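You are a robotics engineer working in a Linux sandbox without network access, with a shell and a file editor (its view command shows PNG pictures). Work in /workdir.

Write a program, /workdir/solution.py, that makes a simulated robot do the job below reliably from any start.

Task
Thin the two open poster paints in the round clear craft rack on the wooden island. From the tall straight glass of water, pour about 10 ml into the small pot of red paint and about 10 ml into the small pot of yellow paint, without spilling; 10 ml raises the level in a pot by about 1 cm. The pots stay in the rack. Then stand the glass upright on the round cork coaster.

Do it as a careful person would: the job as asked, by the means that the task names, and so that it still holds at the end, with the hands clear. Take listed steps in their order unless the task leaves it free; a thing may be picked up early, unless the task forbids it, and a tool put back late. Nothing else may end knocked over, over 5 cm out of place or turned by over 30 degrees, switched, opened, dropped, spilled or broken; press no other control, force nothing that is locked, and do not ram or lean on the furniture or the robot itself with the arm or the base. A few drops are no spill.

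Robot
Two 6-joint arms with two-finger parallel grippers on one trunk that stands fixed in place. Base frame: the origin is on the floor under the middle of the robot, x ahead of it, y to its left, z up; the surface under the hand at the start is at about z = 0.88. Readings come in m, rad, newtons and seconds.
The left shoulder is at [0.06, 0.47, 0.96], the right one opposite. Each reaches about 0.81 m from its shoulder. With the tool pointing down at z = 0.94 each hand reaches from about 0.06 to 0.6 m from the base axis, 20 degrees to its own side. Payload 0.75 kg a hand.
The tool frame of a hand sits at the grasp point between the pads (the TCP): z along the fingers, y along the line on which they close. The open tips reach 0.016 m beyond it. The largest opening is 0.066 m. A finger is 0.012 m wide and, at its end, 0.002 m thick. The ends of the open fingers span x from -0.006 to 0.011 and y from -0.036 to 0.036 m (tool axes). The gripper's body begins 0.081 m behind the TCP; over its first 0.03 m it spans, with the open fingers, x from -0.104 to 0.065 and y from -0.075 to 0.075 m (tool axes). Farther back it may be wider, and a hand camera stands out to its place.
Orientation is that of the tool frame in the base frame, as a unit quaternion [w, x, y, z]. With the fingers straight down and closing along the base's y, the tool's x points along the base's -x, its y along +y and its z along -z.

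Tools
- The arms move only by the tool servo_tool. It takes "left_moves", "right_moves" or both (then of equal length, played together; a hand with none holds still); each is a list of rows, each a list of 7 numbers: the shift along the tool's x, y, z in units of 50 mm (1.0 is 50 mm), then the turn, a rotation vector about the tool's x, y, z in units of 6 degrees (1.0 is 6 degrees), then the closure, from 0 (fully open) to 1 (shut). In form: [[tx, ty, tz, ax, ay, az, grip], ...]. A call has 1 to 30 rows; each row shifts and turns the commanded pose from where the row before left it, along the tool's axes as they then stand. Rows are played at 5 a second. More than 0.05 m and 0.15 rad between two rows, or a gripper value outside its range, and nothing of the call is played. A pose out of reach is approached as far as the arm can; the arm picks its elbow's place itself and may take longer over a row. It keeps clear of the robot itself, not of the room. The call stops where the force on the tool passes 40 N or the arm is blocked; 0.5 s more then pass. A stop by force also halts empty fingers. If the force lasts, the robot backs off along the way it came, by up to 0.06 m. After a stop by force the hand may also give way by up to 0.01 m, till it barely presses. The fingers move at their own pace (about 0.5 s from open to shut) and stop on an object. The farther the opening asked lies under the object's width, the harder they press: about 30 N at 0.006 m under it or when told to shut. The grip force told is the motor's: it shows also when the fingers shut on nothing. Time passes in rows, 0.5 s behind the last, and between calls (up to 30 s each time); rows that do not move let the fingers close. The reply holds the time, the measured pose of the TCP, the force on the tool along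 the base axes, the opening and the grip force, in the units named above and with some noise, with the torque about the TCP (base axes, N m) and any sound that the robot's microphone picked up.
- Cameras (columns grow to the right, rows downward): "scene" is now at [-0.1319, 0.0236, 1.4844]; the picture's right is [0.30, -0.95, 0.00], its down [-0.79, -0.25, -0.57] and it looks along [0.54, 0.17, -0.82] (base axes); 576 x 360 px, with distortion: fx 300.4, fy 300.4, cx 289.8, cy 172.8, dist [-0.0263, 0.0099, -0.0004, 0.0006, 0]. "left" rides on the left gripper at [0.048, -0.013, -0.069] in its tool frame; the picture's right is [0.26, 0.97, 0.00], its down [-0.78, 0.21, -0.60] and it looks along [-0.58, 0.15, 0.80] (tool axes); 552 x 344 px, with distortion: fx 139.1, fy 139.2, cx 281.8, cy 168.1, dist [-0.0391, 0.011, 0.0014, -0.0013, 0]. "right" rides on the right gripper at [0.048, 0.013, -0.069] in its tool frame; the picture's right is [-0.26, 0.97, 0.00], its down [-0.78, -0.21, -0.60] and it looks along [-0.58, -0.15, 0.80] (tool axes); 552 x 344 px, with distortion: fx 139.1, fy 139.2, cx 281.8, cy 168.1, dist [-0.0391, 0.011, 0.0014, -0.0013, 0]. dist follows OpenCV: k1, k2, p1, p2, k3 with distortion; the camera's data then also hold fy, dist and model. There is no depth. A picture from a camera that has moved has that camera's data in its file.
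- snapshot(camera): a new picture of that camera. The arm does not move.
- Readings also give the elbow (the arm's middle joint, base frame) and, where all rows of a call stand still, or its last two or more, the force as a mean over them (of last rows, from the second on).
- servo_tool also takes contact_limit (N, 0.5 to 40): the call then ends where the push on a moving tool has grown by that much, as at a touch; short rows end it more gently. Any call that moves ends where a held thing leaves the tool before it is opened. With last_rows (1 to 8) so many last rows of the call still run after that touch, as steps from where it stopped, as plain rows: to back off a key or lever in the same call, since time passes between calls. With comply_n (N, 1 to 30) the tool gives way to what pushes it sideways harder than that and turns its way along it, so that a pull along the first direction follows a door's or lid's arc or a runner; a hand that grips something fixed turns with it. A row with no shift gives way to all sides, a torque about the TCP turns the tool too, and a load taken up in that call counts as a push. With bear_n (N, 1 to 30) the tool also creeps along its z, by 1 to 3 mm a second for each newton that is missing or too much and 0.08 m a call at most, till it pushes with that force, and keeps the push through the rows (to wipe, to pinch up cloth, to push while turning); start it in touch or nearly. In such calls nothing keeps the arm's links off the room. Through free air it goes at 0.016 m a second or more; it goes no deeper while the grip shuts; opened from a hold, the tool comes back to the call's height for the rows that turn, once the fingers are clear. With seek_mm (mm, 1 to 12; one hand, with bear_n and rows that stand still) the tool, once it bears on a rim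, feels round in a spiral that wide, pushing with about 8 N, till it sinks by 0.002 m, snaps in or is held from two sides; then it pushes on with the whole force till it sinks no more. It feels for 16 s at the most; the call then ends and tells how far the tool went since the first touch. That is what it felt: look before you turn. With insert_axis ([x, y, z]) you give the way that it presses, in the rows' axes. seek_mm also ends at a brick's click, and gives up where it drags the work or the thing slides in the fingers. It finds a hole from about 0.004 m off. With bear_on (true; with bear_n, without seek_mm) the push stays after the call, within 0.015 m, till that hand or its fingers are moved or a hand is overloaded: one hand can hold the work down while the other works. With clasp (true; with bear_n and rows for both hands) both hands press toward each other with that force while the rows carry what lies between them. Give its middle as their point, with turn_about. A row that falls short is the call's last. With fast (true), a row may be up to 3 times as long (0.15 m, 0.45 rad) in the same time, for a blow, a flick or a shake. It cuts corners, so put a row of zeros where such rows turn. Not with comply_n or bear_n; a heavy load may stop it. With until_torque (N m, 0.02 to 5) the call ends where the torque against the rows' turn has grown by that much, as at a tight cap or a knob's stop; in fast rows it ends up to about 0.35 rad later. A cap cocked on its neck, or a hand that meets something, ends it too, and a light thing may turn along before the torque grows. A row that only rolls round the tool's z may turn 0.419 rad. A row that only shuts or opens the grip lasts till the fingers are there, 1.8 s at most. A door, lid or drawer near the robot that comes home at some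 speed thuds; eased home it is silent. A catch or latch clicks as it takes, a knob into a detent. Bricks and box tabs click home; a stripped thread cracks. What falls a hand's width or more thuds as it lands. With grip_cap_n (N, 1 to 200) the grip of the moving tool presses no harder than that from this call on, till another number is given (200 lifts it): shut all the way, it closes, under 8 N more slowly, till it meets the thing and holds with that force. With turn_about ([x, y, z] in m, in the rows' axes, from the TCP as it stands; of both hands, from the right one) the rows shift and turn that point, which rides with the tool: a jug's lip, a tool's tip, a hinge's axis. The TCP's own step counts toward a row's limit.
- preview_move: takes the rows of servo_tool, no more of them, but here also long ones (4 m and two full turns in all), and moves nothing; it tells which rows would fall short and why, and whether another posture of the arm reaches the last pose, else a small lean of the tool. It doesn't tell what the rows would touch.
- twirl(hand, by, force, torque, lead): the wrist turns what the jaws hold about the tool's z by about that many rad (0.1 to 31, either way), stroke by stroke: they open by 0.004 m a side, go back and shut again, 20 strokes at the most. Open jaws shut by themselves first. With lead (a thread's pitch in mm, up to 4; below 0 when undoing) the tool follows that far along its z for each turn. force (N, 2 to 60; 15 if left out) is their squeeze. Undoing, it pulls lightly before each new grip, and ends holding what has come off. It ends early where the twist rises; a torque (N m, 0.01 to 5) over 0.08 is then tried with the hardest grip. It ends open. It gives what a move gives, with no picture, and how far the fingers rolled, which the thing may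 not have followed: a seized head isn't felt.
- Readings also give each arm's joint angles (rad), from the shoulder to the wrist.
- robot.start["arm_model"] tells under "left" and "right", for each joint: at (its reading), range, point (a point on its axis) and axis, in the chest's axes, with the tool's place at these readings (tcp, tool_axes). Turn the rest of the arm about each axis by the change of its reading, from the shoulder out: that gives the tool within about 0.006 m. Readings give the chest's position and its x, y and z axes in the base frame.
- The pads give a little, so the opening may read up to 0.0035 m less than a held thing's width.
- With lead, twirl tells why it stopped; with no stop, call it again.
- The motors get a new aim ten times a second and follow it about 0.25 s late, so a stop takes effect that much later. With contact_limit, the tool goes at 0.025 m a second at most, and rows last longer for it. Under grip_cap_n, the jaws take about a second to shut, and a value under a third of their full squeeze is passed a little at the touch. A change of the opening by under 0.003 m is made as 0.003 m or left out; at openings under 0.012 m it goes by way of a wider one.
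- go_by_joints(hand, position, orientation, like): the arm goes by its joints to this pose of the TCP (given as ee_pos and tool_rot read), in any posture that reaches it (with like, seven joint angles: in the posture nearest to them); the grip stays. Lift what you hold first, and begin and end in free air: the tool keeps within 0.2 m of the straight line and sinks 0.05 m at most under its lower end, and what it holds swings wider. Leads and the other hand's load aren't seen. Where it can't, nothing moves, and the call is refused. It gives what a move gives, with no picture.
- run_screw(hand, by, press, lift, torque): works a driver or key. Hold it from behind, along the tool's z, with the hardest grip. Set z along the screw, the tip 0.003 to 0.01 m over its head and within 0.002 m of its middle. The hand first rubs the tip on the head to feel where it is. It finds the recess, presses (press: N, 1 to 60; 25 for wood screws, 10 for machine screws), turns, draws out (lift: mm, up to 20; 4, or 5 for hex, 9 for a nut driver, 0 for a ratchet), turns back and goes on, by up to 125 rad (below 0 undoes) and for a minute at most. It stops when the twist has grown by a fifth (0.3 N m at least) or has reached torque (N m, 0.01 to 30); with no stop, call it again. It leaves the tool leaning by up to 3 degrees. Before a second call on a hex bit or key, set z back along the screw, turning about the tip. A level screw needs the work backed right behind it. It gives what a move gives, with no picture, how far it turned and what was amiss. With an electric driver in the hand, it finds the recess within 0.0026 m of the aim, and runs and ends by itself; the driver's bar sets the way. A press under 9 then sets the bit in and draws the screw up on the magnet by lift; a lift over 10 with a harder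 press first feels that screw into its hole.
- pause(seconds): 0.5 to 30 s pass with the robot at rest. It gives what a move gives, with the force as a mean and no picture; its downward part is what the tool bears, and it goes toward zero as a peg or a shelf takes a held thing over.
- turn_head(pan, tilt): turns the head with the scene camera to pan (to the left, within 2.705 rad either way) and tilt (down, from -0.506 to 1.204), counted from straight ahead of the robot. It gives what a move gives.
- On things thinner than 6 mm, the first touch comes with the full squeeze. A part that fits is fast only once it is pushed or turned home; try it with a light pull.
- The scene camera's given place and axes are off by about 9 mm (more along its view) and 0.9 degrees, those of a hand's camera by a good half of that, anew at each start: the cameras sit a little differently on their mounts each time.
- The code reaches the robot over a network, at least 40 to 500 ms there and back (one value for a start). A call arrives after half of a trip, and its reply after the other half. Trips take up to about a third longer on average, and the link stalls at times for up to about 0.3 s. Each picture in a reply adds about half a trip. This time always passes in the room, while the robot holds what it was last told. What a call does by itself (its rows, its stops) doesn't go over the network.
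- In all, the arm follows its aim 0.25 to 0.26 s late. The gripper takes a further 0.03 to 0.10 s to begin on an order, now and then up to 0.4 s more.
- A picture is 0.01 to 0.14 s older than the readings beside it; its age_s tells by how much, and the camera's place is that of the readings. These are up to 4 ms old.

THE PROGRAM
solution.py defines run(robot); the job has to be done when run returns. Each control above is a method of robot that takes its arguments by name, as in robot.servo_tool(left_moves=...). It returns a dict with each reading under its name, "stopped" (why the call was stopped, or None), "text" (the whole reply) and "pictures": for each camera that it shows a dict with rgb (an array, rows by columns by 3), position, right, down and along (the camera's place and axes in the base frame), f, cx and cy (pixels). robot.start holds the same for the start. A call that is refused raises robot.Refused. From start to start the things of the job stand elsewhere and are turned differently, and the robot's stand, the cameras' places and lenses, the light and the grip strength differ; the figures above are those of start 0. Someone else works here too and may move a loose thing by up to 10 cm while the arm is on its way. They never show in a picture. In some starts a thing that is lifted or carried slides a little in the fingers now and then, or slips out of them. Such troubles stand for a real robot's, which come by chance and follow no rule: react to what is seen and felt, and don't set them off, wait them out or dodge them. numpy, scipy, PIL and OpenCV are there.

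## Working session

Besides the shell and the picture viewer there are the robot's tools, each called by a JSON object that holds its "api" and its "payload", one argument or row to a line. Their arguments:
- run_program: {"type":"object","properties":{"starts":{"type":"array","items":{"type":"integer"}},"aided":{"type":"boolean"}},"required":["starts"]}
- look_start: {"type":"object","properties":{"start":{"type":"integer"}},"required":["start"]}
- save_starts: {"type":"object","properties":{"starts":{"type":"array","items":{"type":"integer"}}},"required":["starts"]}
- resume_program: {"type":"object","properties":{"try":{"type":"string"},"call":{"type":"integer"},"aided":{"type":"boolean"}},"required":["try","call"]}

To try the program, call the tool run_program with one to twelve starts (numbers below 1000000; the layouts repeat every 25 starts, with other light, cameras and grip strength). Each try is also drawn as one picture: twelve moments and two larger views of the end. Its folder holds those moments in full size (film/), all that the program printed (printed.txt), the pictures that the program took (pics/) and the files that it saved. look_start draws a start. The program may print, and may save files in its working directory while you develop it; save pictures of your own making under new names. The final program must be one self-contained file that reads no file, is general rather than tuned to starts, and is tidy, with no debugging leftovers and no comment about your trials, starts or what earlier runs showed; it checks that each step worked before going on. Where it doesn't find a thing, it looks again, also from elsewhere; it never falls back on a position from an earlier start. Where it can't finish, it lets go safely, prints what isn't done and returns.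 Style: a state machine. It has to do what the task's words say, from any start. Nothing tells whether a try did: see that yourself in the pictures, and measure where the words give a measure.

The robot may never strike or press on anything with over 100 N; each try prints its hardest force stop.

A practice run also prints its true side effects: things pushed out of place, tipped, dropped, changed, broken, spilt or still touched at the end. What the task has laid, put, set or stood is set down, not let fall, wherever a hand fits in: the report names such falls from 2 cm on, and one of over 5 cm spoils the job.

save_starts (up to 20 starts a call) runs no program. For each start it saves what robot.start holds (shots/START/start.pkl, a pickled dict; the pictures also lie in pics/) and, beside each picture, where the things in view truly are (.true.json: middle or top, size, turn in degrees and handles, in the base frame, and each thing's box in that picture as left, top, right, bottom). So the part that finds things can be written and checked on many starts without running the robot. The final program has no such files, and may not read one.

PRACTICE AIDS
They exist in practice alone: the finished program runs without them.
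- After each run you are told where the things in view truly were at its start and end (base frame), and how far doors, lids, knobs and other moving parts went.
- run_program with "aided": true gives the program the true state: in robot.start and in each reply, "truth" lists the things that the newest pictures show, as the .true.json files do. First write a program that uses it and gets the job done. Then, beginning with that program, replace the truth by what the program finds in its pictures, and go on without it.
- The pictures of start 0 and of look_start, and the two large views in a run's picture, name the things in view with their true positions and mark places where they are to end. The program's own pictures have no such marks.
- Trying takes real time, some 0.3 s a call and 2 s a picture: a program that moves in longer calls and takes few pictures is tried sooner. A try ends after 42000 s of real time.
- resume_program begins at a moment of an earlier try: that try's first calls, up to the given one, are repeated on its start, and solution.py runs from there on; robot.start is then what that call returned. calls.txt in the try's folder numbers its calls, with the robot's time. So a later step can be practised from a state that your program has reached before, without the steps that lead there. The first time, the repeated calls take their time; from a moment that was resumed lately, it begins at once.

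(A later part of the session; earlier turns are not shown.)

```bash
cd /workdir; diff solution.py dev/solution_065.py && echo same; ls -l --time-style=full-iso runs/065_start259 runs/065_start259/pics; cat runs/065_start259/printed.txt runs/065_start259/calls.txt; free -m; dmesg 2>/dev/null | tail -8; echo; cut -c1-110 runs/065_start266/printed.txt; awk '{printf "%s:%s:%s ", $1,$2,substr($4,1,2)}' runs/065_start266/calls.txt | tr ' ' '\n' | tail -75 | tr '\n' ' '
```

```text
same
runs/065_start259:
total 1224
-rw-r--r-- 1 agent agent      73 1970-01-01 00:00:00.000000000 +0000 calls.txt
drwxr-xr-x 2 agent agent    4096 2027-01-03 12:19:23.451622490 +0000 film
-rw-r--r-- 1 agent agent 1148499 1970-01-01 00:00:00.000000000 +0000 film.png
drwxr-xr-x 2 agent agent    4096 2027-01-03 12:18:55.310836401 +0000 pics
-rw-r--r-- 1 agent agent       0 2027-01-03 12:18:47.735621185 +0000 printed.txt
-rw-r--r-- 1 agent agent   89761 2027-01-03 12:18:47.385799563 +0000 solution.py

runs/065_start259/pics:
total 1236
-rw-r--r-- 1 agent agent    276 1970-01-01 00:00:00.000000000 +0000 000_left.json
-rw-r--r-- 1 agent agent 275122 1970-01-01 00:00:00.000000000 +0000 000_left.png
-rw-r--r-- 1 agent agent    277 1970-01-01 00:00:00.000000000 +0000 000_right.json
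-rw-r--r-- 1 agent agent 285851 1970-01-01 00:00:00.000000000 +0000 000_right.png
-rw-r--r-- 1 agent agent    280 1970-01-01 00:00:00.000000000 +0000 000_scene.json
-rw-r--r-- 1 agent agent 347705 1970-01-01 00:00:00.000000000 +0000 000_scene.png
-rw-r--r-- 1 agent agent    279 1970-01-01 00:00:00.000000000 +0000 005_scene.json
-rw-r--r-- 1 agent agent 335503 1970-01-01 00:00:00.000000000 +0000 005_scene.png
1 3.6 s servo_tool
2 5.5 s servo_tool
3 6.8 s turn_head
4 6.9 s snapshot
               total        used        free      shared  buff/cache   available
Mem:            3984         270        3806          13          64        3714
Swap:              0           0           0

aim: the glass slid in the fingers
The red paint has got about 9.2 ml.
The yellow paint has got about 8.9 ml.
set_on_coaster: the right arm was stopped: stopped in row 4 (right hand): the force on the tool passed its lim
recover: the right arm was stopped: stopped in row 3 (right hand): the force on the tool passed its limit at 4
recover: the right arm was stopped: stopped in row 4 (right hand): the force on the tool passed its limit at 4
set_on_coaster: the right arm was stopped: stopped in row 4 (right hand): the force on the tool passed its lim
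set_on_coaster: the right arm was stopped: stopped in row 4 (right hand): the force on the tool passed its lim
set_on_coaster: the right arm was stopped: stopped in row 3 (right hand): the force on the tool passed its lim
recover: the right arm was stopped: stopped in row 8 (right hand): the force on the tool passed its limit at 4
set_on_coaster: the right arm was stopped: stopped in row 4 (right hand): the force on the tool passed its lim
set_on_coaster: the right arm was stopped: stopped in row 4 (right hand): the force on the tool passed its lim
set_on_coaster: the right arm was stopped: stopped in row 4 (right hand): the force on the tool passed its lim
set_on_coaster: the right arm was stopped: stopped in row 4 (right hand): the force on the tool passed its lim
recover: the right arm was stopped: stopped in row 4 (right hand): the force on the tool passed its limit at 4
set_on_coaster: the right arm was stopped: stopped in row 3 (right hand): the force on the tool passed its lim
set_on_coaster: the right arm was stopped: stopped in row 4 (right hand): the force on the tool passed its lim
set_on_coaster: the right arm was stopped: stopped in row 4 (right hand): the force on the tool passed its lim
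set_on_coaster: the right arm was stopped: stopped in row 4 (right hand): the force on the tool passed its lim
recover: the right arm was stopped: stopped in row 5 (right hand): the force on the tool passed its limit at 4
set_on_coaster: the right arm was stopped: stopped in row 5 (right hand): the force on the tool passed its lim
give_up: the right arm was stopped: stopped in row 4 (right hand): the force on the tool passed its limit at 4
give_up: the right arm was stopped: stopped in row 4 (right hand): the force on the tool passed its limit at 4
give_up: the right arm was stopped: stopped in row 5 (right hand): the force on the tool passed its limit at 4
Not done: the glass is not on the coaster
158:327.4:sn 159:332.4:se 160:332.8:sn 161:336.0:se 162:336.4:sn 163:338.7:se 164:339.1:sn 165:341.2:se 166:341.6:sn 167:343.2:se 168:344.7:se 169:345.1:sn 170:347.5:se 171:347.9:sn 172:350.7:se 173:351.1:sn 174:354.2:se 175:354.6:sn 176:357.8:se 177:358.2:sn 178:361.6:se 179:362.0:sn 180:365.7:se 181:366.1:sn 182:369.7:se 183:370.1:sn 184:372.2:se 185:374.3:se 186:377.6:se 187:383.1:se 188:387.4:se 189:392.9:se 190:393.3:sn 191:395.8:se 192:396.1:sn 193:399.4:se 194:399.7:sn 195:400.6:sn 196:402.9:se 197:405.1:se 198:406.5:se 199:408.8:se 200:410.4:se 201:410.8:sn 202:412.9:se 203:413.4:sn 204:415.4:se 205:415.7:sn 206:417.7:se 207:420.6:se 208:421.0:sn 209:423.0:se 210:423.3:sn 211:425.3:se 212:425.7:sn 213:427.7:se 214:428.0:sn 215:430.0:se 216:432.7:se 217:434.3:se 218:434.7:sn 219:436.6:se 220:437.0:sn 221:439.0:se 222:439.3:sn 223:441.4:se 224:441.8:sn 225:443.7:se 226:447.2:se 227:448.9:se 228:449.3:sn 229:451.5:se 230:455.4:se 231:459.1:se 232:463.1:se 
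```

View /workdir/runs/065_start266/film.png

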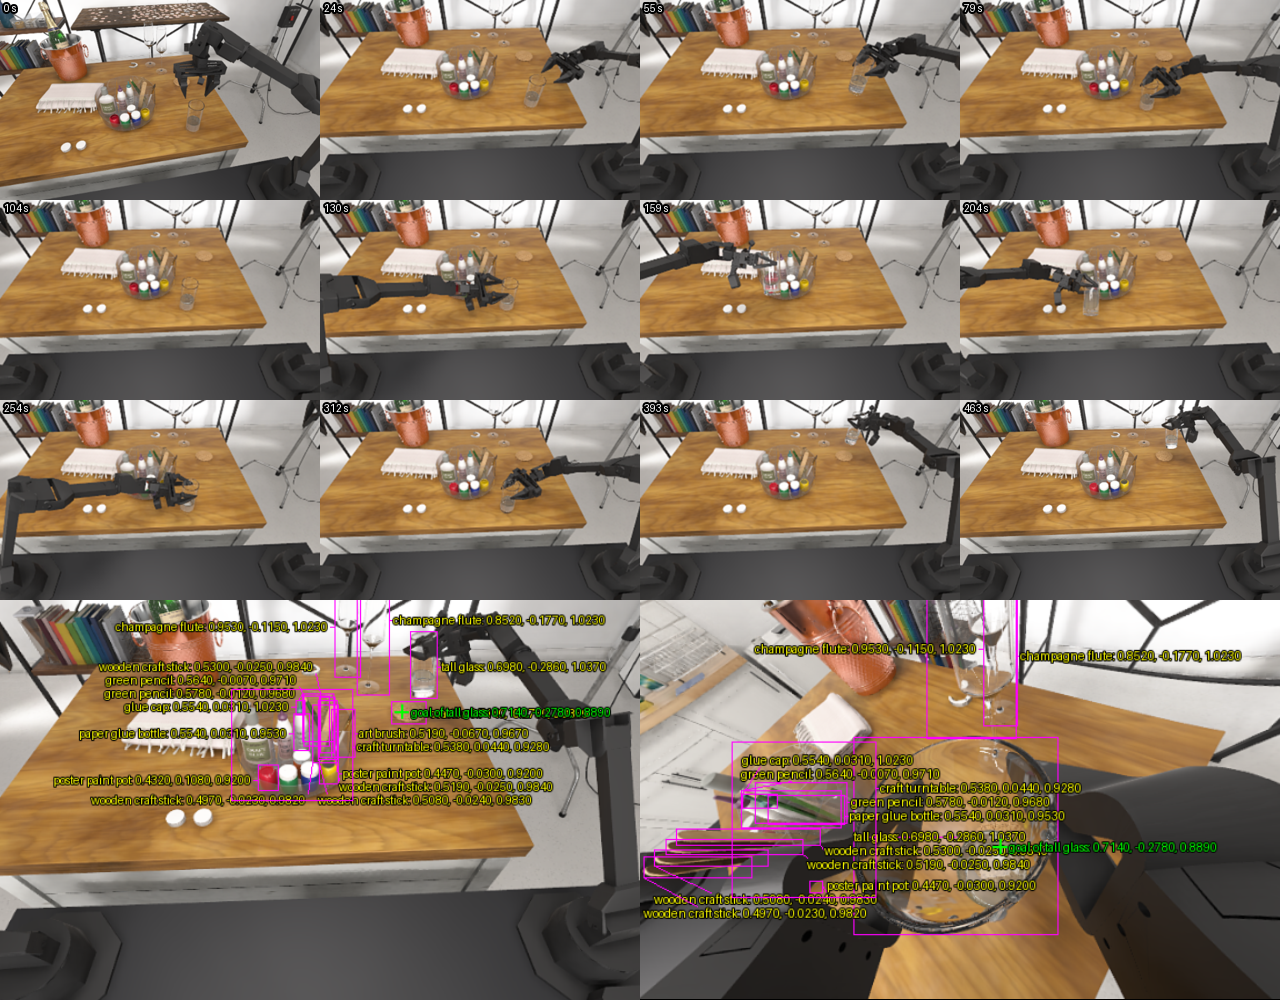

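```bash
cd /workdir/dev; wc -l src/*.py pour_wet.txt; cat src/10_base.py src/20_kin.py
```

```text
  105 src/10_base.py
   70 src/20_kin.py
  190 src/30_vision.py
  298 src/32_close.py
  269 src/40_plan.py
  106 src/45_dose.py
  137 src/50_arm.py
  586 src/60_job.py
   44 pour_wet.txt
 1805 total
"""Thins the red and the yellow poster paint from the glass of water, then stands the glass on its coaster.

The glass is held just under its rim with the hand's camera above it. That camera then sees
the rim, the pot's mouth and the level in the pot in one picture, and the pour is steered by it.
Lengths are in metres and angles in radians unless a name or a comment says otherwise.
"""
from collections import Counter, namedtuple
from copy import copy

import cv2
import numpy as np
from scipy.ndimage import map_coordinates
from scipy.optimize import least_squares
from scipy.spatial.transform import Rotation

DEG = np.pi / 180
UP = np.array([0.0, 0.0, 1.0])

# Sizes of the things of the job.
TABLE = 0.88
GLASS_RADIUS, GLASS_HEIGHT, RIM_RADIUS = 0.031, 0.15, 0.030
WATER_RADIUS, WATER_UNDER_RIM = 0.028, (0.086, 0.122)
COASTER_RADIUS, COASTER_TOP = 0.05, TABLE + 0.006
POT_RADIUS, POT_SHOULDER, POT_NECK, POT_MOUTH, POT_BORE = 0.0205, 0.0043, 0.0138, 0.0153, 0.018
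POT_TOP = TABLE + 0.064
LID_TOP, LOOSE_LID_TOP, TALL_THINGS_TOP = TABLE + 0.077, TABLE + 0.014, TABLE + 0.32
TRUNK_FRONT, TRUNK_TOP = 0.15, TABLE + 0.015

# The rack, in its own axes with the origin on its pivot: a low front with the pots, a tall back.
RACK_RADIUS, RACK_FRONT_TOP, RACK_DIVIDER = 0.138, TABLE + 0.056, -0.038
RACK_WALL_TOP, RACK_CONTENTS_TOP = TABLE + 0.125, TABLE + 0.2
RACK_YELLOW = np.array([-0.077, -0.080, 0.0])
RACK_LIDS = np.array([[-0.101, -0.037, 0.0], [-0.108, 0.010, 0.0], [-0.060, -0.020, 0.0]])


class Trouble(Exception):
    """A step did not work."""


# ---------------------------------------------------------------- geometry

def norm(v):
    return np.linalg.norm(v, axis=-1)


def unit(v):
    v = np.asarray(v, float)
    return v / np.maximum(norm(v), 1e-12)[..., None]


def across(v, axis):
    """The part of v at right angles to a unit axis."""
    return v - (v * axis).sum(-1, keepdims=True) * axis


def angle_between(a, b):
    return np.arccos(np.clip((a * b).sum(-1), -1, 1))


def turn(vector):
    return Rotation.from_rotvec(vector).as_matrix()


def turn_vector(matrix):
    return Rotation.from_matrix(matrix).as_rotvec()


def turn_onto(a, b):
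    """The smallest turn that takes unit vector a to unit vector b."""
    return turn(unit(np.cross(a, b)) * angle_between(a, b))


def about(axis, angle):
    """Turns about a coordinate axis (0, 1 or 2), for any array of angles."""
    angle = np.asarray(angle, float)
    i, j = (axis + 1) % 3, (axis + 2) % 3
    m = np.zeros(angle.shape + (3, 3))
    m[..., axis, axis] = 1
    m[..., i, i] = m[..., j, j] = np.cos(angle)
    m[..., j, i] = np.sin(angle)
    m[..., i, j] = -np.sin(angle)
    return m


def heading(angle):
    return about(2, angle)[..., 0]


def at_height(point, z):
    return np.array([point[0], point[1], z])


def grid(*axes):
    """All combinations of the values on the axes, one a row."""
    return np.stack(np.meshgrid(*axes, indexing="ij"), -1).reshape(-1, len(axes))


def circle(centre, axis, radius, count):
    """Points on a circle, and the tangents there."""
    e1 = unit(np.cross(axis, [0.1, 1.0, 0.2]))
    e2 = np.cross(axis, e1)
    t = np.linspace(0, 2 * np.pi, count, endpoint=False)[:, None]
    return centre + radius * (np.cos(t) * e1 + np.sin(t) * e2), np.cos(t) * e2 - np.sin(t) * e1


# ---------------------------------------------------------------- kinematics

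SIDE = {"right": 1.0, "left": -1.0}
JOINT_LOW = np.array([-3.05, -1.81, 0.035, -3.05, -1.83, -3.05])
JOINT_HIGH = np.array([3.05, 1.22, 3.10, 3.05, 2.19, 3.05])
UPPER_ARM, ELBOW_BEND, FOREARM, HAND = 0.3058, 0.1958, 0.3, 0.1997
SPARE_REACH = 0.038  # A straighter elbow makes the joints' friction read as a large force.
MOST_OUTREACH = 0.685
PARKED = np.array([0.0, -0.2, 1.15, 0.0, 1.9, 0.0])


def shoulder(hand):
    return np.array([0.06, -0.47 * SIDE[hand], 0.96])


def forward(hand, q):
    """Place and axes of the tool, and places of the wrist and the elbow, for joint angles q."""
    side = SIDE[hand]
    q1, q2, q3, q4, q5, q6 = np.moveaxis(np.asarray(q, float), -1, 0)
    base = about(2, side * q1)
    elbow = shoulder(hand) + UPPER_ARM * (base @ about(1, q2 + ELBOW_BEND))[..., 2]
    forearm = base @ about(1, q2 + q3)
    wrist = elbow + FOREARM * forearm[..., 2]
    axes = forearm @ about(2, side * q4) @ about(1, q5) @ about(2, side * q6)
    return wrist + HAND * axes[..., 2], axes, wrist, elbow


def inverse(hand, place, axes, flip):
    """Joint angles for a tool pose with the wrist bent to the side `flip`, and the reach left over."""
    side = SIDE[hand]
    v = place - HAND * axes[..., 2] - shoulder(hand)
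    reach = norm(v)
    bend = np.arccos(np.clip((reach ** 2 - UPPER_ARM ** 2 - FOREARM ** 2) / (2 * UPPER_ARM * FOREARM), -1, 1))
    swing = np.arctan2(v[..., 1], v[..., 0])
    lead = np.arctan2(FOREARM * np.sin(bend), UPPER_ARM + FOREARM * np.cos(bend))
    q2 = np.arctan2(norm(v[..., :2]), v[..., 2]) - lead - ELBOW_BEND
    q3 = bend + ELBOW_BEND
    m = np.swapaxes(about(2, swing) @ about(1, q2 + q3), -1, -2) @ axes
    q4 = np.arctan2(flip * m[..., 1, 2], flip * m[..., 0, 2])
    q5 = flip * np.arccos(np.clip(m[..., 2, 2], -1, 1))
    q6 = np.arctan2(flip * m[..., 2, 1], -flip * m[..., 2, 0])
    return np.stack([side * swing, q2, q3, side * q4, q5, side * q6], -1), UPPER_ARM + FOREARM - reach


def outreach(q):
    """How far out from the shoulder the elbow and the tool are, which is what loads the shoulder."""
    q2, q3, q4, q5 = np.moveaxis(q, -1, 0)[1:5]
    elbow = UPPER_ARM * np.sin(q2 + ELBOW_BEND)
    hand = np.sin(q2 + q3) * np.cos(q5) + np.cos(q2 + q3) * np.sin(q5) * np.cos(q4)
    return elbow, elbow + FOREARM * np.sin(q2 + q3) + HAND * hand


def handy(q, spare):
    """Whether a posture leaves room for corrections: off the joint stops, the wrist bent, the elbow not straight."""
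    inside = ((q > JOINT_LOW + 0.15) & (q < JOINT_HIGH - 0.15)).all(-1)
    return inside & (np.abs(q[..., 4]) > 0.28) & (spare > SPARE_REACH) & (outreach(q)[1] < MOST_OUTREACH)


def drawn_in(hand, place, axes):
    """A tool place, moved level towards the shoulder as far as it takes to keep the elbow bent."""
    v = place - HAND * axes[..., 2] - shoulder(hand)
    allowed = np.sqrt(np.maximum((UPPER_ARM + FOREARM - SPARE_REACH - 0.001) ** 2 - v[..., 2] ** 2, 0))
    return place - unit(across(v, UP)) * np.maximum(norm(v[..., :2]) - allowed, 0)[..., None]


def side_grip_axes(azimuth, pitch):
    """Tool axes with the fingers towards an azimuth, pitched down, and the camera above them."""
    return about(2, azimuth) @ about(1, np.pi / 2 + pitch) @ about(2, np.pi)
```

```bash
cd /workdir/dev; cat src/40_plan.py
```

```text
# ---------------------------------------------------------------- planning

GRIP_PITCH, GRIP_UNDER_RIM, GRIP_DEPTH = 12 * DEG, 0.04, 0.003
POUR_TILT, READY_TILT, CARRY_TILT, HOVER_TILT = 77 * DEG, 62 * DEG, 58 * DEG, 55 * DEG
LIP_BACK, LIP_HEIGHTS = 0.006, (0.012, 0.0135, 0.015, 0.017, 0.02, 0.023, 0.026, 0.03)
HOVER_UP, LIFT, STAND_OFF = 0.12, 0.1, 0.07
ROUTE_MARGIN, MOST_TWIST, AXES_ERROR = 0.045, 0.4, 3 * DEG

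Hold = namedtuple("Hold", "rim axis")
Hold.__doc__ = "The middle of the glass's rim and the glass's axis, in the tool's frame."
Stance = namedtuple("Stance", "azimuth flip before above score")
Stance.__doc__ = "A way to take or set down the glass, with the postures at the stand-off and over the spot."
Pour = namedtuple("Pour", "azimuth spin height flip hover sight score")
Pour.__doc__ = """A way to pour: where the glass points, how it is spun on its axis, the lip's height over the pot,
the posture high above it, and the hand camera's line of sight into the pot."""

_GRIP_AXES = side_grip_axes(0.0, GRIP_PITCH)
USUAL_HOLD = Hold(_GRIP_AXES.T @ [-GRIP_DEPTH, 0, GRIP_UNDER_RIM], _GRIP_AXES.T @ UP)


def slid(before, now):
    return norm(now.rim - before.rim) > 0.003 or angle_between(now.axis, before.axis) > 4 * DEG


def fit_to_carry(hold):
    return hold.rim @ hold.axis > 0.02


def fit_to_pour(hold):
    """Whether the glass still sits in the fingers nearly as it is meant to.

    With its rim drawn in towards the hand, the pot would show only steeply and at the picture's edge.
    """
    under_rim = hold.rim @ hold.axis
    return (angle_between(hold.axis, USUAL_HOLD.axis) < 10 * DEG and 0.03 < under_rim < 0.052
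            and norm(across(hold.rim, hold.axis) - across(USUAL_HOLD.rim, USUAL_HOLD.axis)) < 0.01
            and (USUAL_HOLD.rim - hold.rim) @ [0.6, 0, 0.8] < 0.011)


def hand_points(hand, closed_by=0.0):
    """Points on the fingers, the gripper's body, the camera and its bracket, in the tool's frame."""
    fingers = ((16, -1, 9, 36), (5, -5, 11, 39), (-5, -9, 13, 43), (-20, -14, 17, 50), (-33, -19, 25, 56),
               (-45, -23, 24, 58), (-60, -20, 18, 58))
    points = [(x, s * (y - closed_by), z) for z, x0, x1, y in fingers for x in (x0, x1) for s in (1, -1)]
    points += [(x, y, z) for x in (-17, 15) for y in (-75, 75) for z in (-72, -95)]
    points += [(x, 13 * SIDE[hand] + y, z) for x, z in ((52, -60), (63, -72)) for y in (-10, 10)]
    points += [(x, y, z) for x, z in ((-105, -108), (-99, -90), (-75, -130), (-60, -85)) for y in (-28, 0, 28)]
    return np.array(points) * 1e-3


def glass_points(hold):
    depths = (0.0, 0.012, 0.024, 0.036, 0.048, 0.06, 0.075, 0.1, GLASS_HEIGHT)
    return np.vstack([circle(hold.rim - d * hold.axis, hold.axis, GLASS_RADIUS, 20)[0] for d in depths])


def post_distance(points, centre, radius, top):
    """Distance from an upright cylinder that stands on the table."""
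    out, over = norm(points[..., :2] - centre[:2]) - radius, points[..., 2] - top
    return np.hypot(np.maximum(out, 0), np.maximum(over, 0)) + np.minimum(np.maximum(out, over), 0)


class World:
    """Where the things were last seen. Pots are given by their mouths, the glass by its foot.

    The head's camera and each arm have errors of their own, so `shift` moves everything
    together to where a hand's camera finds one of the things.
    """

    def __init__(self, pots, rack_yaw):
        self.pots, self.glass, self.coaster = pots, None, None
        self.rack_axes = about(2, rack_yaw)
        self.pivot = at_height(pots["yellow"] - self.rack_axes @ RACK_YELLOW, TABLE)
        self.offset = np.zeros(3)

    def shift(self, by):
        self.offset, self.pivot = self.offset + by, self.pivot + by
        self.pots = {colour: pot + by for colour, pot in self.pots.items()}
        self.glass, self.coaster = (None if thing is None else thing + by for thing in (self.glass, self.coaster))

    def distance(self, points, without=()):
        """Distance from the nearest obstacle. What lies beyond the things of the job counts as one."""
        points = points - self.offset[2] * UP
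        x, y, z = np.moveaxis(points, -1, 0)
        far = 0.1 + max(thing[0] for thing in (self.pivot, self.glass, self.coaster) if thing is not None)
        before_divider = RACK_DIVIDER - (points - self.pivot) @ self.rack_axes[:, 0]
        parts = [z - TABLE,
                 np.maximum(z - TRUNK_TOP, x - self.offset[0] - TRUNK_FRONT),
                 np.maximum(z - LOOSE_LID_TOP, self.pivot[1] + RACK_RADIUS + 0.02 - y),
                 np.maximum(z - TALL_THINGS_TOP, far - x),
                 post_distance(points, self.pivot, RACK_RADIUS, RACK_FRONT_TOP),
                 np.maximum(post_distance(points, self.pivot, RACK_RADIUS, RACK_WALL_TOP), before_divider),
                 np.maximum(post_distance(points, self.pivot, RACK_RADIUS + 0.004, RACK_CONTENTS_TOP),
                            before_divider + 0.01)]
        parts += [post_distance(points, self.pivot + self.rack_axes @ lid, POT_RADIUS, LID_TOP) for lid in RACK_LIDS]
        parts += [post_distance(points, pot, POT_BORE, POT_TOP) for colour, pot in self.pots.items()
                  if colour not in without]
        if self.glass is not None and "glass" not in without:
            parts.append(post_distance(points, self.glass, GLASS_RADIUS, TABLE + GLASS_HEIGHT))
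        return np.min(parts, 0)

    def clearance(self, hand, q, hold=None, without=()):
        """Least distance of the arm, and of the glass if it is held, from the obstacles."""
        place, axes, wrist, elbow = forward(hand, q)
        points = hand_points(hand) if hold is None else np.vstack([hand_points(hand, 3), glass_points(hold)])
        placed = place[..., None, :] + points @ np.swapaxes(axes, -1, -2)
        tool = self.distance(placed, without) - AXES_ERROR * norm(points)
        spine = [wrist + f * (place - wrist) for f in (0.35, 0.18)]
        spine += [wrist + f * (elbow - wrist) for f in (0.0, 0.15, 0.3, 0.5, 0.75)]
        return np.minimum(tool.min(-1), self.distance(np.stack(spine, -2), without).min(-1) - 0.04)


def glass_frame(hold):
    """Axes of the held glass in the tool's frame: z along the glass, x the way the fingers point."""
    ahead = unit(across(UP, hold.axis))
    return np.column_stack([ahead, np.cross(hold.axis, ahead), hold.axis])


def standing_pose(hold, foot, azimuth):
    """Tool pose that has the held glass upright with its foot at a given place."""
    axes = about(2, azimuth) @ glass_frame(hold).T
    return foot + GLASS_HEIGHT * UP - axes @ hold.rim, axes


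def stand_off(place, azimuth, distance):
    """A place on the slightly falling line along which the fingers come to the glass."""
    return place + distance * (0.45 * UP - heading(azimuth))


def pouring_pose(hold, mouth, azimuth, spin, height, up=UP):
    """Tool pose that has the glass at the tilt for pouring, its lip over the near half of a pot's mouth."""
    swing = turn_onto(UP, up) @ about(2, azimuth)
    tipped = swing @ about(1, POUR_TILT)
    rim = mouth + np.multiply.outer(height, up) - LIP_BACK * swing[..., 0] - GLASS_RADIUS * tipped[..., 0]
    axes = tipped @ about(2, spin) @ glass_frame(hold).T
    return rim - axes @ hold.rim, axes


def tilt_of(hold, axes, up=UP):
    return angle_between(axes @ hold.axis, up)


def twist_of(hold, axes):
    """The share of the glass's weight that tries to swing it about the line between the pads."""
    return np.abs((np.cross(axes @ hold.axis, UP) * axes[..., 1]).sum(-1))


def roll_for(hold, axes, tilt, up=UP):
    """The least roll about the tool's z that gives the glass a tilt."""
    a, u = hold.axis, up @ axes
    rolled = np.arctan2(u[..., 0] * a[1] - u[..., 1] * a[0], u[..., 0] * a[0] + u[..., 1] * a[1])
    cosine = (np.cos(tilt) - a[2] * u[..., 2]) / (norm(a[:2]) * norm(u[..., :2]))
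    return np.sign(rolled) * np.arccos(np.clip(cosine, -1, 1)) - rolled


def tilted(hold, axes, tilt, up=UP):
    return axes @ about(2, roll_for(hold, axes, tilt, up))


def raised(hand, hold, place, axes, height):
    """A place on the way up from a pouring pose: straight up, then also back, which keeps the pot in the picture."""
    if height <= 0.02:
        return place + height * UP
    back = 0.5 * unit(across(axes[..., 2], UP)) + 0.3 * unit(across(axes @ hold.axis, UP))
    return drawn_in(hand, place + height * UP - (height - 0.02) * back, axes)


def past_finger(hand, place, axes, point):
    """How far a point lies on the open side of the lower finger's edge, as the hand's camera sees it."""
    eye, local = camera_place(hand), np.einsum("...i,...ij->...j", point - place, axes)
    local[..., 1], side = np.abs(local[..., 1]), np.sign(local[..., 1:2])
    eye = eye * np.concatenate([np.ones_like(side), side, np.ones_like(side)], -1)
    return ((local - eye) * unit(np.cross([0.024, 0.055, -0.045] - eye, [0.009, 0.033, 0.016] - eye))).sum(-1)


def plan_pours(world, hand, hold, colour):
    """The ways in which a hand can pour into a pot with its off-centre camera on the low side, the best first."""
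    spins, heights = SIDE[hand] * np.arange(70, 91, 5) * DEG, np.array(LIP_HEIGHTS)
    azimuth, spin, height, flip = grid(np.arange(-120, 121, 4) * DEG, spins, heights, (1, -1)).T
    mouth = world.pots[colour]
    place, axes = pouring_pose(hold, mouth, azimuth, spin, height)
    poses = ((0, READY_TILT), (0, POUR_TILT), (0, POUR_TILT + 4 * DEG), (0.04, READY_TILT), (HOVER_UP, HOVER_TILT))
    q, spare = inverse(hand, np.stack([raised(hand, hold, place, axes, rise) for rise, _ in poses]),
                       np.stack([tilted(hold, axes, tilt) for _, tilt in poses]), flip)
    shown = past_finger(hand, place, tilted(hold, axes, READY_TILT), mouth)
    usable = np.flatnonzero(handy(q, spare).all(0) & (np.abs(q - q[0]) < 1).all((0, 2)) & (shown > 0.008))
    q, spare, place, axes, shown = q[:, usable], spare[0, usable], place[usable], axes[usable], shown[usable]
    room = world.clearance(hand, q, hold, without=(colour, "glass"))
    room = np.minimum(room[:4].min(0), room[4] - 0.02)
    sight = unit(mouth - place - tilted(hold, axes, READY_TILT) @ camera_place(hand))
    steepness = np.arcsin(-sight[:, 2])
    score = (np.minimum(room, 0.003) - 0.4 * (height[usable] - 0.012) + 0.007 - 0.008 * twist_of(hold, axes)
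             - 0.3 * np.maximum(0.018 - shown, 0) - 0.02 * np.maximum(steepness - 57 * DEG, 0)
             - 0.1 * np.maximum(0.06 - spare, 0)
             - 0.1 * np.maximum(outreach(q[0])[1] - 0.63, 0) - 0.005 * np.maximum(0.6 - np.abs(q[0, :, 4]), 0))
    ways = [Pour(azimuth[i], spin[i], height[i], flip[i], *rest)
            for i, r, *rest in zip(usable, room, q[4], sight, score) if r > 0]
    return sorted(ways, key=lambda way: -way.score)


def plan_stances(world, hand, hold, foot):
    """The ways in which a hand can take the glass from a spot or set it down there, the best first."""
    azimuth, flip = grid(np.arange(-120, 121, 5) * DEG, (1, -1)).T
    place, axes = standing_pose(hold, foot, azimuth)
    places = np.stack([place, stand_off(place, azimuth, STAND_OFF), place + LIFT * UP])
    q, spare = inverse(hand, places, np.stack([axes] * 3), flip)
    usable = np.flatnonzero(handy(q, spare).all(0) & (np.abs(q - q[0]) < 1).all((0, 2)))
    room = world.clearance(hand, q[:, usable], without=("glass",)).min(0) + 0.005
    score = (np.minimum(room, 0.024) + 0.3 * np.clip(room - 0.024, 0, 0.02)
             - 0.02 * np.maximum(0.6 - np.abs(q[0, usable, 4]), 0) - 0.1 * np.maximum(0.06 - spare[0, usable], 0))
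    ways = [Stance(azimuth[i], flip[i], q[1, i], q[2, i], s) for i, s, r in zip(usable, score, room) if r > 0.006]
    return sorted(ways, key=lambda way: -way.score)


def effort(a, b):
    """How long the way between two postures is. Bending the wrist over to its other side counts extra."""
    return norm((a - b) * [1.5, 1.5, 1.0, 0.6, 0.8, 0.5]) + 1.0 * (a[..., 4] * b[..., 4] < 0)


def same_winding(a, b):
    """Whether the wrist gets from one posture to the other without turning the glass over."""
    return abs(a[3] + a[5] - b[3] - b[5]) < np.pi


def plan_route(worlds, hand, hold, start, goal):
    """Postures that lead from start to goal on straight lines in joint space, clear in each of the worlds, or None."""
    def room(q):
        return np.min([world.clearance(hand, q, hold) for world in worlds], 0)

    ends = np.stack([start, goal])
    end_places, end_room = forward(hand, ends)[0], room(ends)
    if hold is not None:
        end_axes = forward(hand, ends)[1]
        most_tilt = max(CARRY_TILT, tilt_of(hold, end_axes).max() + DEG)
        most_twist = max(MOST_TWIST, twist_of(hold, end_axes).max() + 0.03)

    def free(a, b):
        a, b = np.broadcast_arrays(np.atleast_2d(a), np.atleast_2d(b))
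        q = a[:, None] + np.linspace(0, 1, 22)[1:-1, None] * (b - a)[:, None]
        places, axes = forward(hand, q)[:2]
        ok = np.ones(len(q), bool)
        if hold is not None:
            ok = ((tilt_of(hold, axes) < most_tilt) & (twist_of(hold, axes) < most_twist)).all(1)
        near_ends = (end_room - 0.008 + 0.2 * norm(places[ok][:, :, None] - end_places)).min(-1)
        ok[ok] = (room(q[ok]) > np.minimum(near_ends, ROUTE_MARGIN)).all(1)
        return ok

    if free(start, goal)[0]:
        return [goal]
    rng = np.random.default_rng(0)
    for spread in (0.12, 0.25, 0.5):
        vias = start + rng.uniform(-0.1, 1.1, (1000, 1)) * (goal - start) + spread * rng.normal(size=(1000, 6))
        vias -= [0, 0.15, 0.1, 0, 0, 0]
        vias = vias[((vias > JOINT_LOW + 0.15) & (vias < JOINT_HIGH - 0.15)).all(1)
                    & (vias[:, 2] > 0.95) & (vias[:, 2] < 2.5) & (np.abs(vias[:, 4]) > 0.25)]
        if hold is not None:
            axes = forward(hand, vias)[1]
            vias = vias[(tilt_of(hold, axes) < most_tilt) & (twist_of(hold, axes) < most_twist)]
        vias = vias[room(vias) > ROUTE_MARGIN]
        vias = vias[np.argsort(effort(start, vias) + effort(vias, goal))[:100]]
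        out, home = free(start, vias), free(vias, goal)
        if (out & home).any():
            return [vias[out & home][0], goal]
        for via in vias[out][:6]:
            onward = vias[home][free(via, vias[home])]
            if len(onward):
                return [via, onward[0], goal]
    return None
```

```bash
cd /workdir/dev; cat src/50_arm.py
```

```text
# ---------------------------------------------------------------- moving an arm

TOUCH_FORCE = 6.5  # Newtons upward: more than the joints' friction alone makes of the reading.


class Arm:
    """One arm with its camera.

    The joints are soft and stick: each stays anywhere in a band round its aim and is dragged
    along by the band's edge. Aims are set off by these bands, and the readings correct them.
    """

    def __init__(self, robot, hand):
        self.robot, self.hand = robot, hand
        self.grip, self.drift = 0.0, np.zeros(6)
        self.read(robot.start)
        self.aim = self.q
        seen = View(robot.start["pictures"][hand])
        self.mount = View(seen.picture, (seen.place - self.place) @ self.axes, seen.axes @ self.axes)
        self.fingers, self.calibrated = None, False

    def read(self, reply):
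        self.q = np.delete(np.array(reply[self.hand + "_joint angles"], float), 2)
        self.place, self.axes = forward(self.hand, self.q)[:2]
        self.gap = reply[self.hand + "_finger_gap"]
        self.borne = reply[self.hand + "_ft_force"][2] > TOUCH_FORCE

    def band(self, q):
        """Middle and half width of each joint's band. The shoulder's grow with its load."""
        elbow, tool = outreach(q)
        middle, half = np.zeros(q.shape) + self.drift, np.zeros(q.shape) + [0.0035, 0.007, 0.0065, 0.004, 0.004, 0.005]
        middle[..., 1] += 0.04 * elbow + (0.022 + 0.018 * self.grip) * tool - 0.009
        half[..., 1] += 0.017 * elbow + (0.014 + 0.005 * self.grip) * tool
        return middle, half

    def solve(self, place, axes):
        """The posture for a tool pose that is nearest to the present one."""
        postures = [inverse(self.hand, place, axes, flip)[0] for flip in (1, -1)]
        postures = [self.q + (q - self.q + np.pi) % (2 * np.pi) - np.pi for q in postures]
        return min(postures, key=lambda q: np.abs(q - self.q).sum())

    def play(self, aims):
        """Sends up to 30 aims as rows of the servo tool."""
        before = self.q
        places, axes = forward(self.hand, np.vstack([self.aim, aims]))[:2]
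        shifts = np.einsum("nji,nj->ni", axes[:-1], np.diff(places, axis=0))
        turns = turn_vector(np.swapaxes(axes[:-1], 1, 2) @ axes[1:])
        rows = np.column_stack([shifts / 0.05, turns / (6 * DEG), np.full(len(aims), self.grip)])
        reply = self.robot.servo_tool(**{self.hand + "_moves": rows.tolist()})
        self.read(reply)
        self.aim = self.solve(places[-1], axes[-1])
        note("play", self.hand, len(aims), self.q, (self.q - self.aim) * 1e3, self.gap, reply["stopped"])
        if reply["stopped"]:
            self.aim, self.drift = self.q, np.zeros(6)
            raise Trouble(f"the {self.hand} arm was stopped: {reply['stopped']}")
        middle, half = self.band(self.q)
        place, axes = forward(self.hand, self.aim + middle)[:2]
        astray = norm(self.place - place) > 0.06 or norm(turn_vector(self.axes.T @ axes)) > 0.2
        if astray or "out of reach" in reply["text"]:
            self.aim = self.q - middle
            raise Trouble(f"the {self.hand} arm fell short of its aim")
        if not self.borne:
            off, moved = self.q - self.aim - middle, np.sign(self.q - before) * (np.abs(self.q - before) > 0.0025)
            unexplained = np.where(moved, off + moved * half, off - np.clip(off, -half, half))
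            self.drift = np.clip(self.drift + unexplained, -0.06, 0.06)

    def follow(self, posture_at, pace):
        """Moves along a path given as a function of 0..1, starting and ending gently. Pace 1 is a brisk move.

        Joints that are to move first take up their play.
        """
        q = posture_at(np.linspace(0, 1, 21))
        if ((q[-1] < JOINT_LOW + 0.03) | (q[-1] > JOINT_HIGH - 0.03)).any():
            raise Trouble(f"the {self.hand} arm would run into a joint's stop")
        places, axes = forward(self.hand, q)[:2]
        need = max(norm(np.diff(places, axis=0)).max() / 0.03, np.abs(np.diff(q, axis=0)).max() / 0.13,
                   norm(turn_vector(np.swapaxes(axes[:-1], 1, 2) @ axes[1:])).max() / 0.11) * 20 * 1.5 / pace
        pieces = int(need // 27) + 1
        s = np.linspace(0, 1, max(3, int(np.ceil(need / pieces))) + 1)[1:]
        for piece in range(pieces):
            path = posture_at((piece + s * s * (3 - 2 * s)) / pieces)
            (middle, half), way = self.band(path), path[-1] - self.q
            aims = np.where(np.abs(way) > 0.002, path - middle + np.sign(way) * half,
                            path - self.q + self.aim - middle + self.band(self.q)[0])
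            first = min(int(norm(np.diff(forward(self.hand, np.stack([self.aim, aims[0]]))[0], axis=0))[0] / 0.03), 3)
            self.play(np.vstack([np.linspace(self.aim, aims[0], first + 2)[1:-1], aims]))

    def travel(self, route, pace=1.0):
        """Goes through postures on straight lines in joint space."""
        for goal in route:
            start = self.q
            self.follow(lambda s: start + np.outer(s, goal - start), pace)
            if np.abs(self.q - goal).max() > 0.4:
                raise Trouble(f"the {self.hand} wrist took another posture than planned")

    def glide(self, place, axes, pace=0.3):
        """Moves the tool to a pose on a straight line."""
        start, start_axes, rotation = self.place, self.axes, turn_vector(self.axes.T @ axes)
        self.follow(lambda shares: np.array([self.solve(start + s * (place - start), start_axes @ turn(s * rotation))
                                             for s in shares]), pace)

    def settle(self, place, axes, tries=3, pace=0.3):
        """Glides to a pose and corrects what the joints leave over."""
        for _ in range(tries):
            if norm(self.place - place) < 0.0015 and norm(turn_vector(self.axes.T @ axes)) < 0.015:
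                break
            self.glide(place, axes, pace)

    def aimed_axes(self):
        """The tool's axes as they would be if the last joint stood at its aim."""
        return forward(self.hand, np.r_[self.q[:5], self.aim[5]])[1]

    def roll(self, angles):
        """Turns the last joint alone through angles, one for each row, counted from its aim."""
        self.play(self.aim + np.outer(angles, [0, 0, 0, 0, 0, SIDE[self.hand]]))

    def relax(self):
        """Sets the aims to the middle of their bands, so that the joints do not creep."""
        self.play(np.r_[(self.q - self.band(self.q)[0])[:5], self.aim[5]][None])

    def set_grip(self, closure):
        self.grip = closure
        self.play(np.tile(self.aim, (4, 1)))

    def in_tool(self, view):
        return View(view.picture, self.mount.place, self.mount.axes)

    def look(self):
        """A new picture of the hand's camera. The first one, with open fingers, corrects the camera's mount."""
        picture = self.robot.snapshot(camera=self.hand)["pictures"][self.hand]
        if not self.calibrated:
            self.mount, self.calibrated = fit_mount(View(picture, self.mount.place, self.mount.axes)), True
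            self.fingers = finger_mask(self.mount)
            note("mount", self.hand, self.mount.place * 1e3)
        return View(picture, self.place + self.axes @ self.mount.place, self.mount.axes @ self.axes.T, self.fingers)
```

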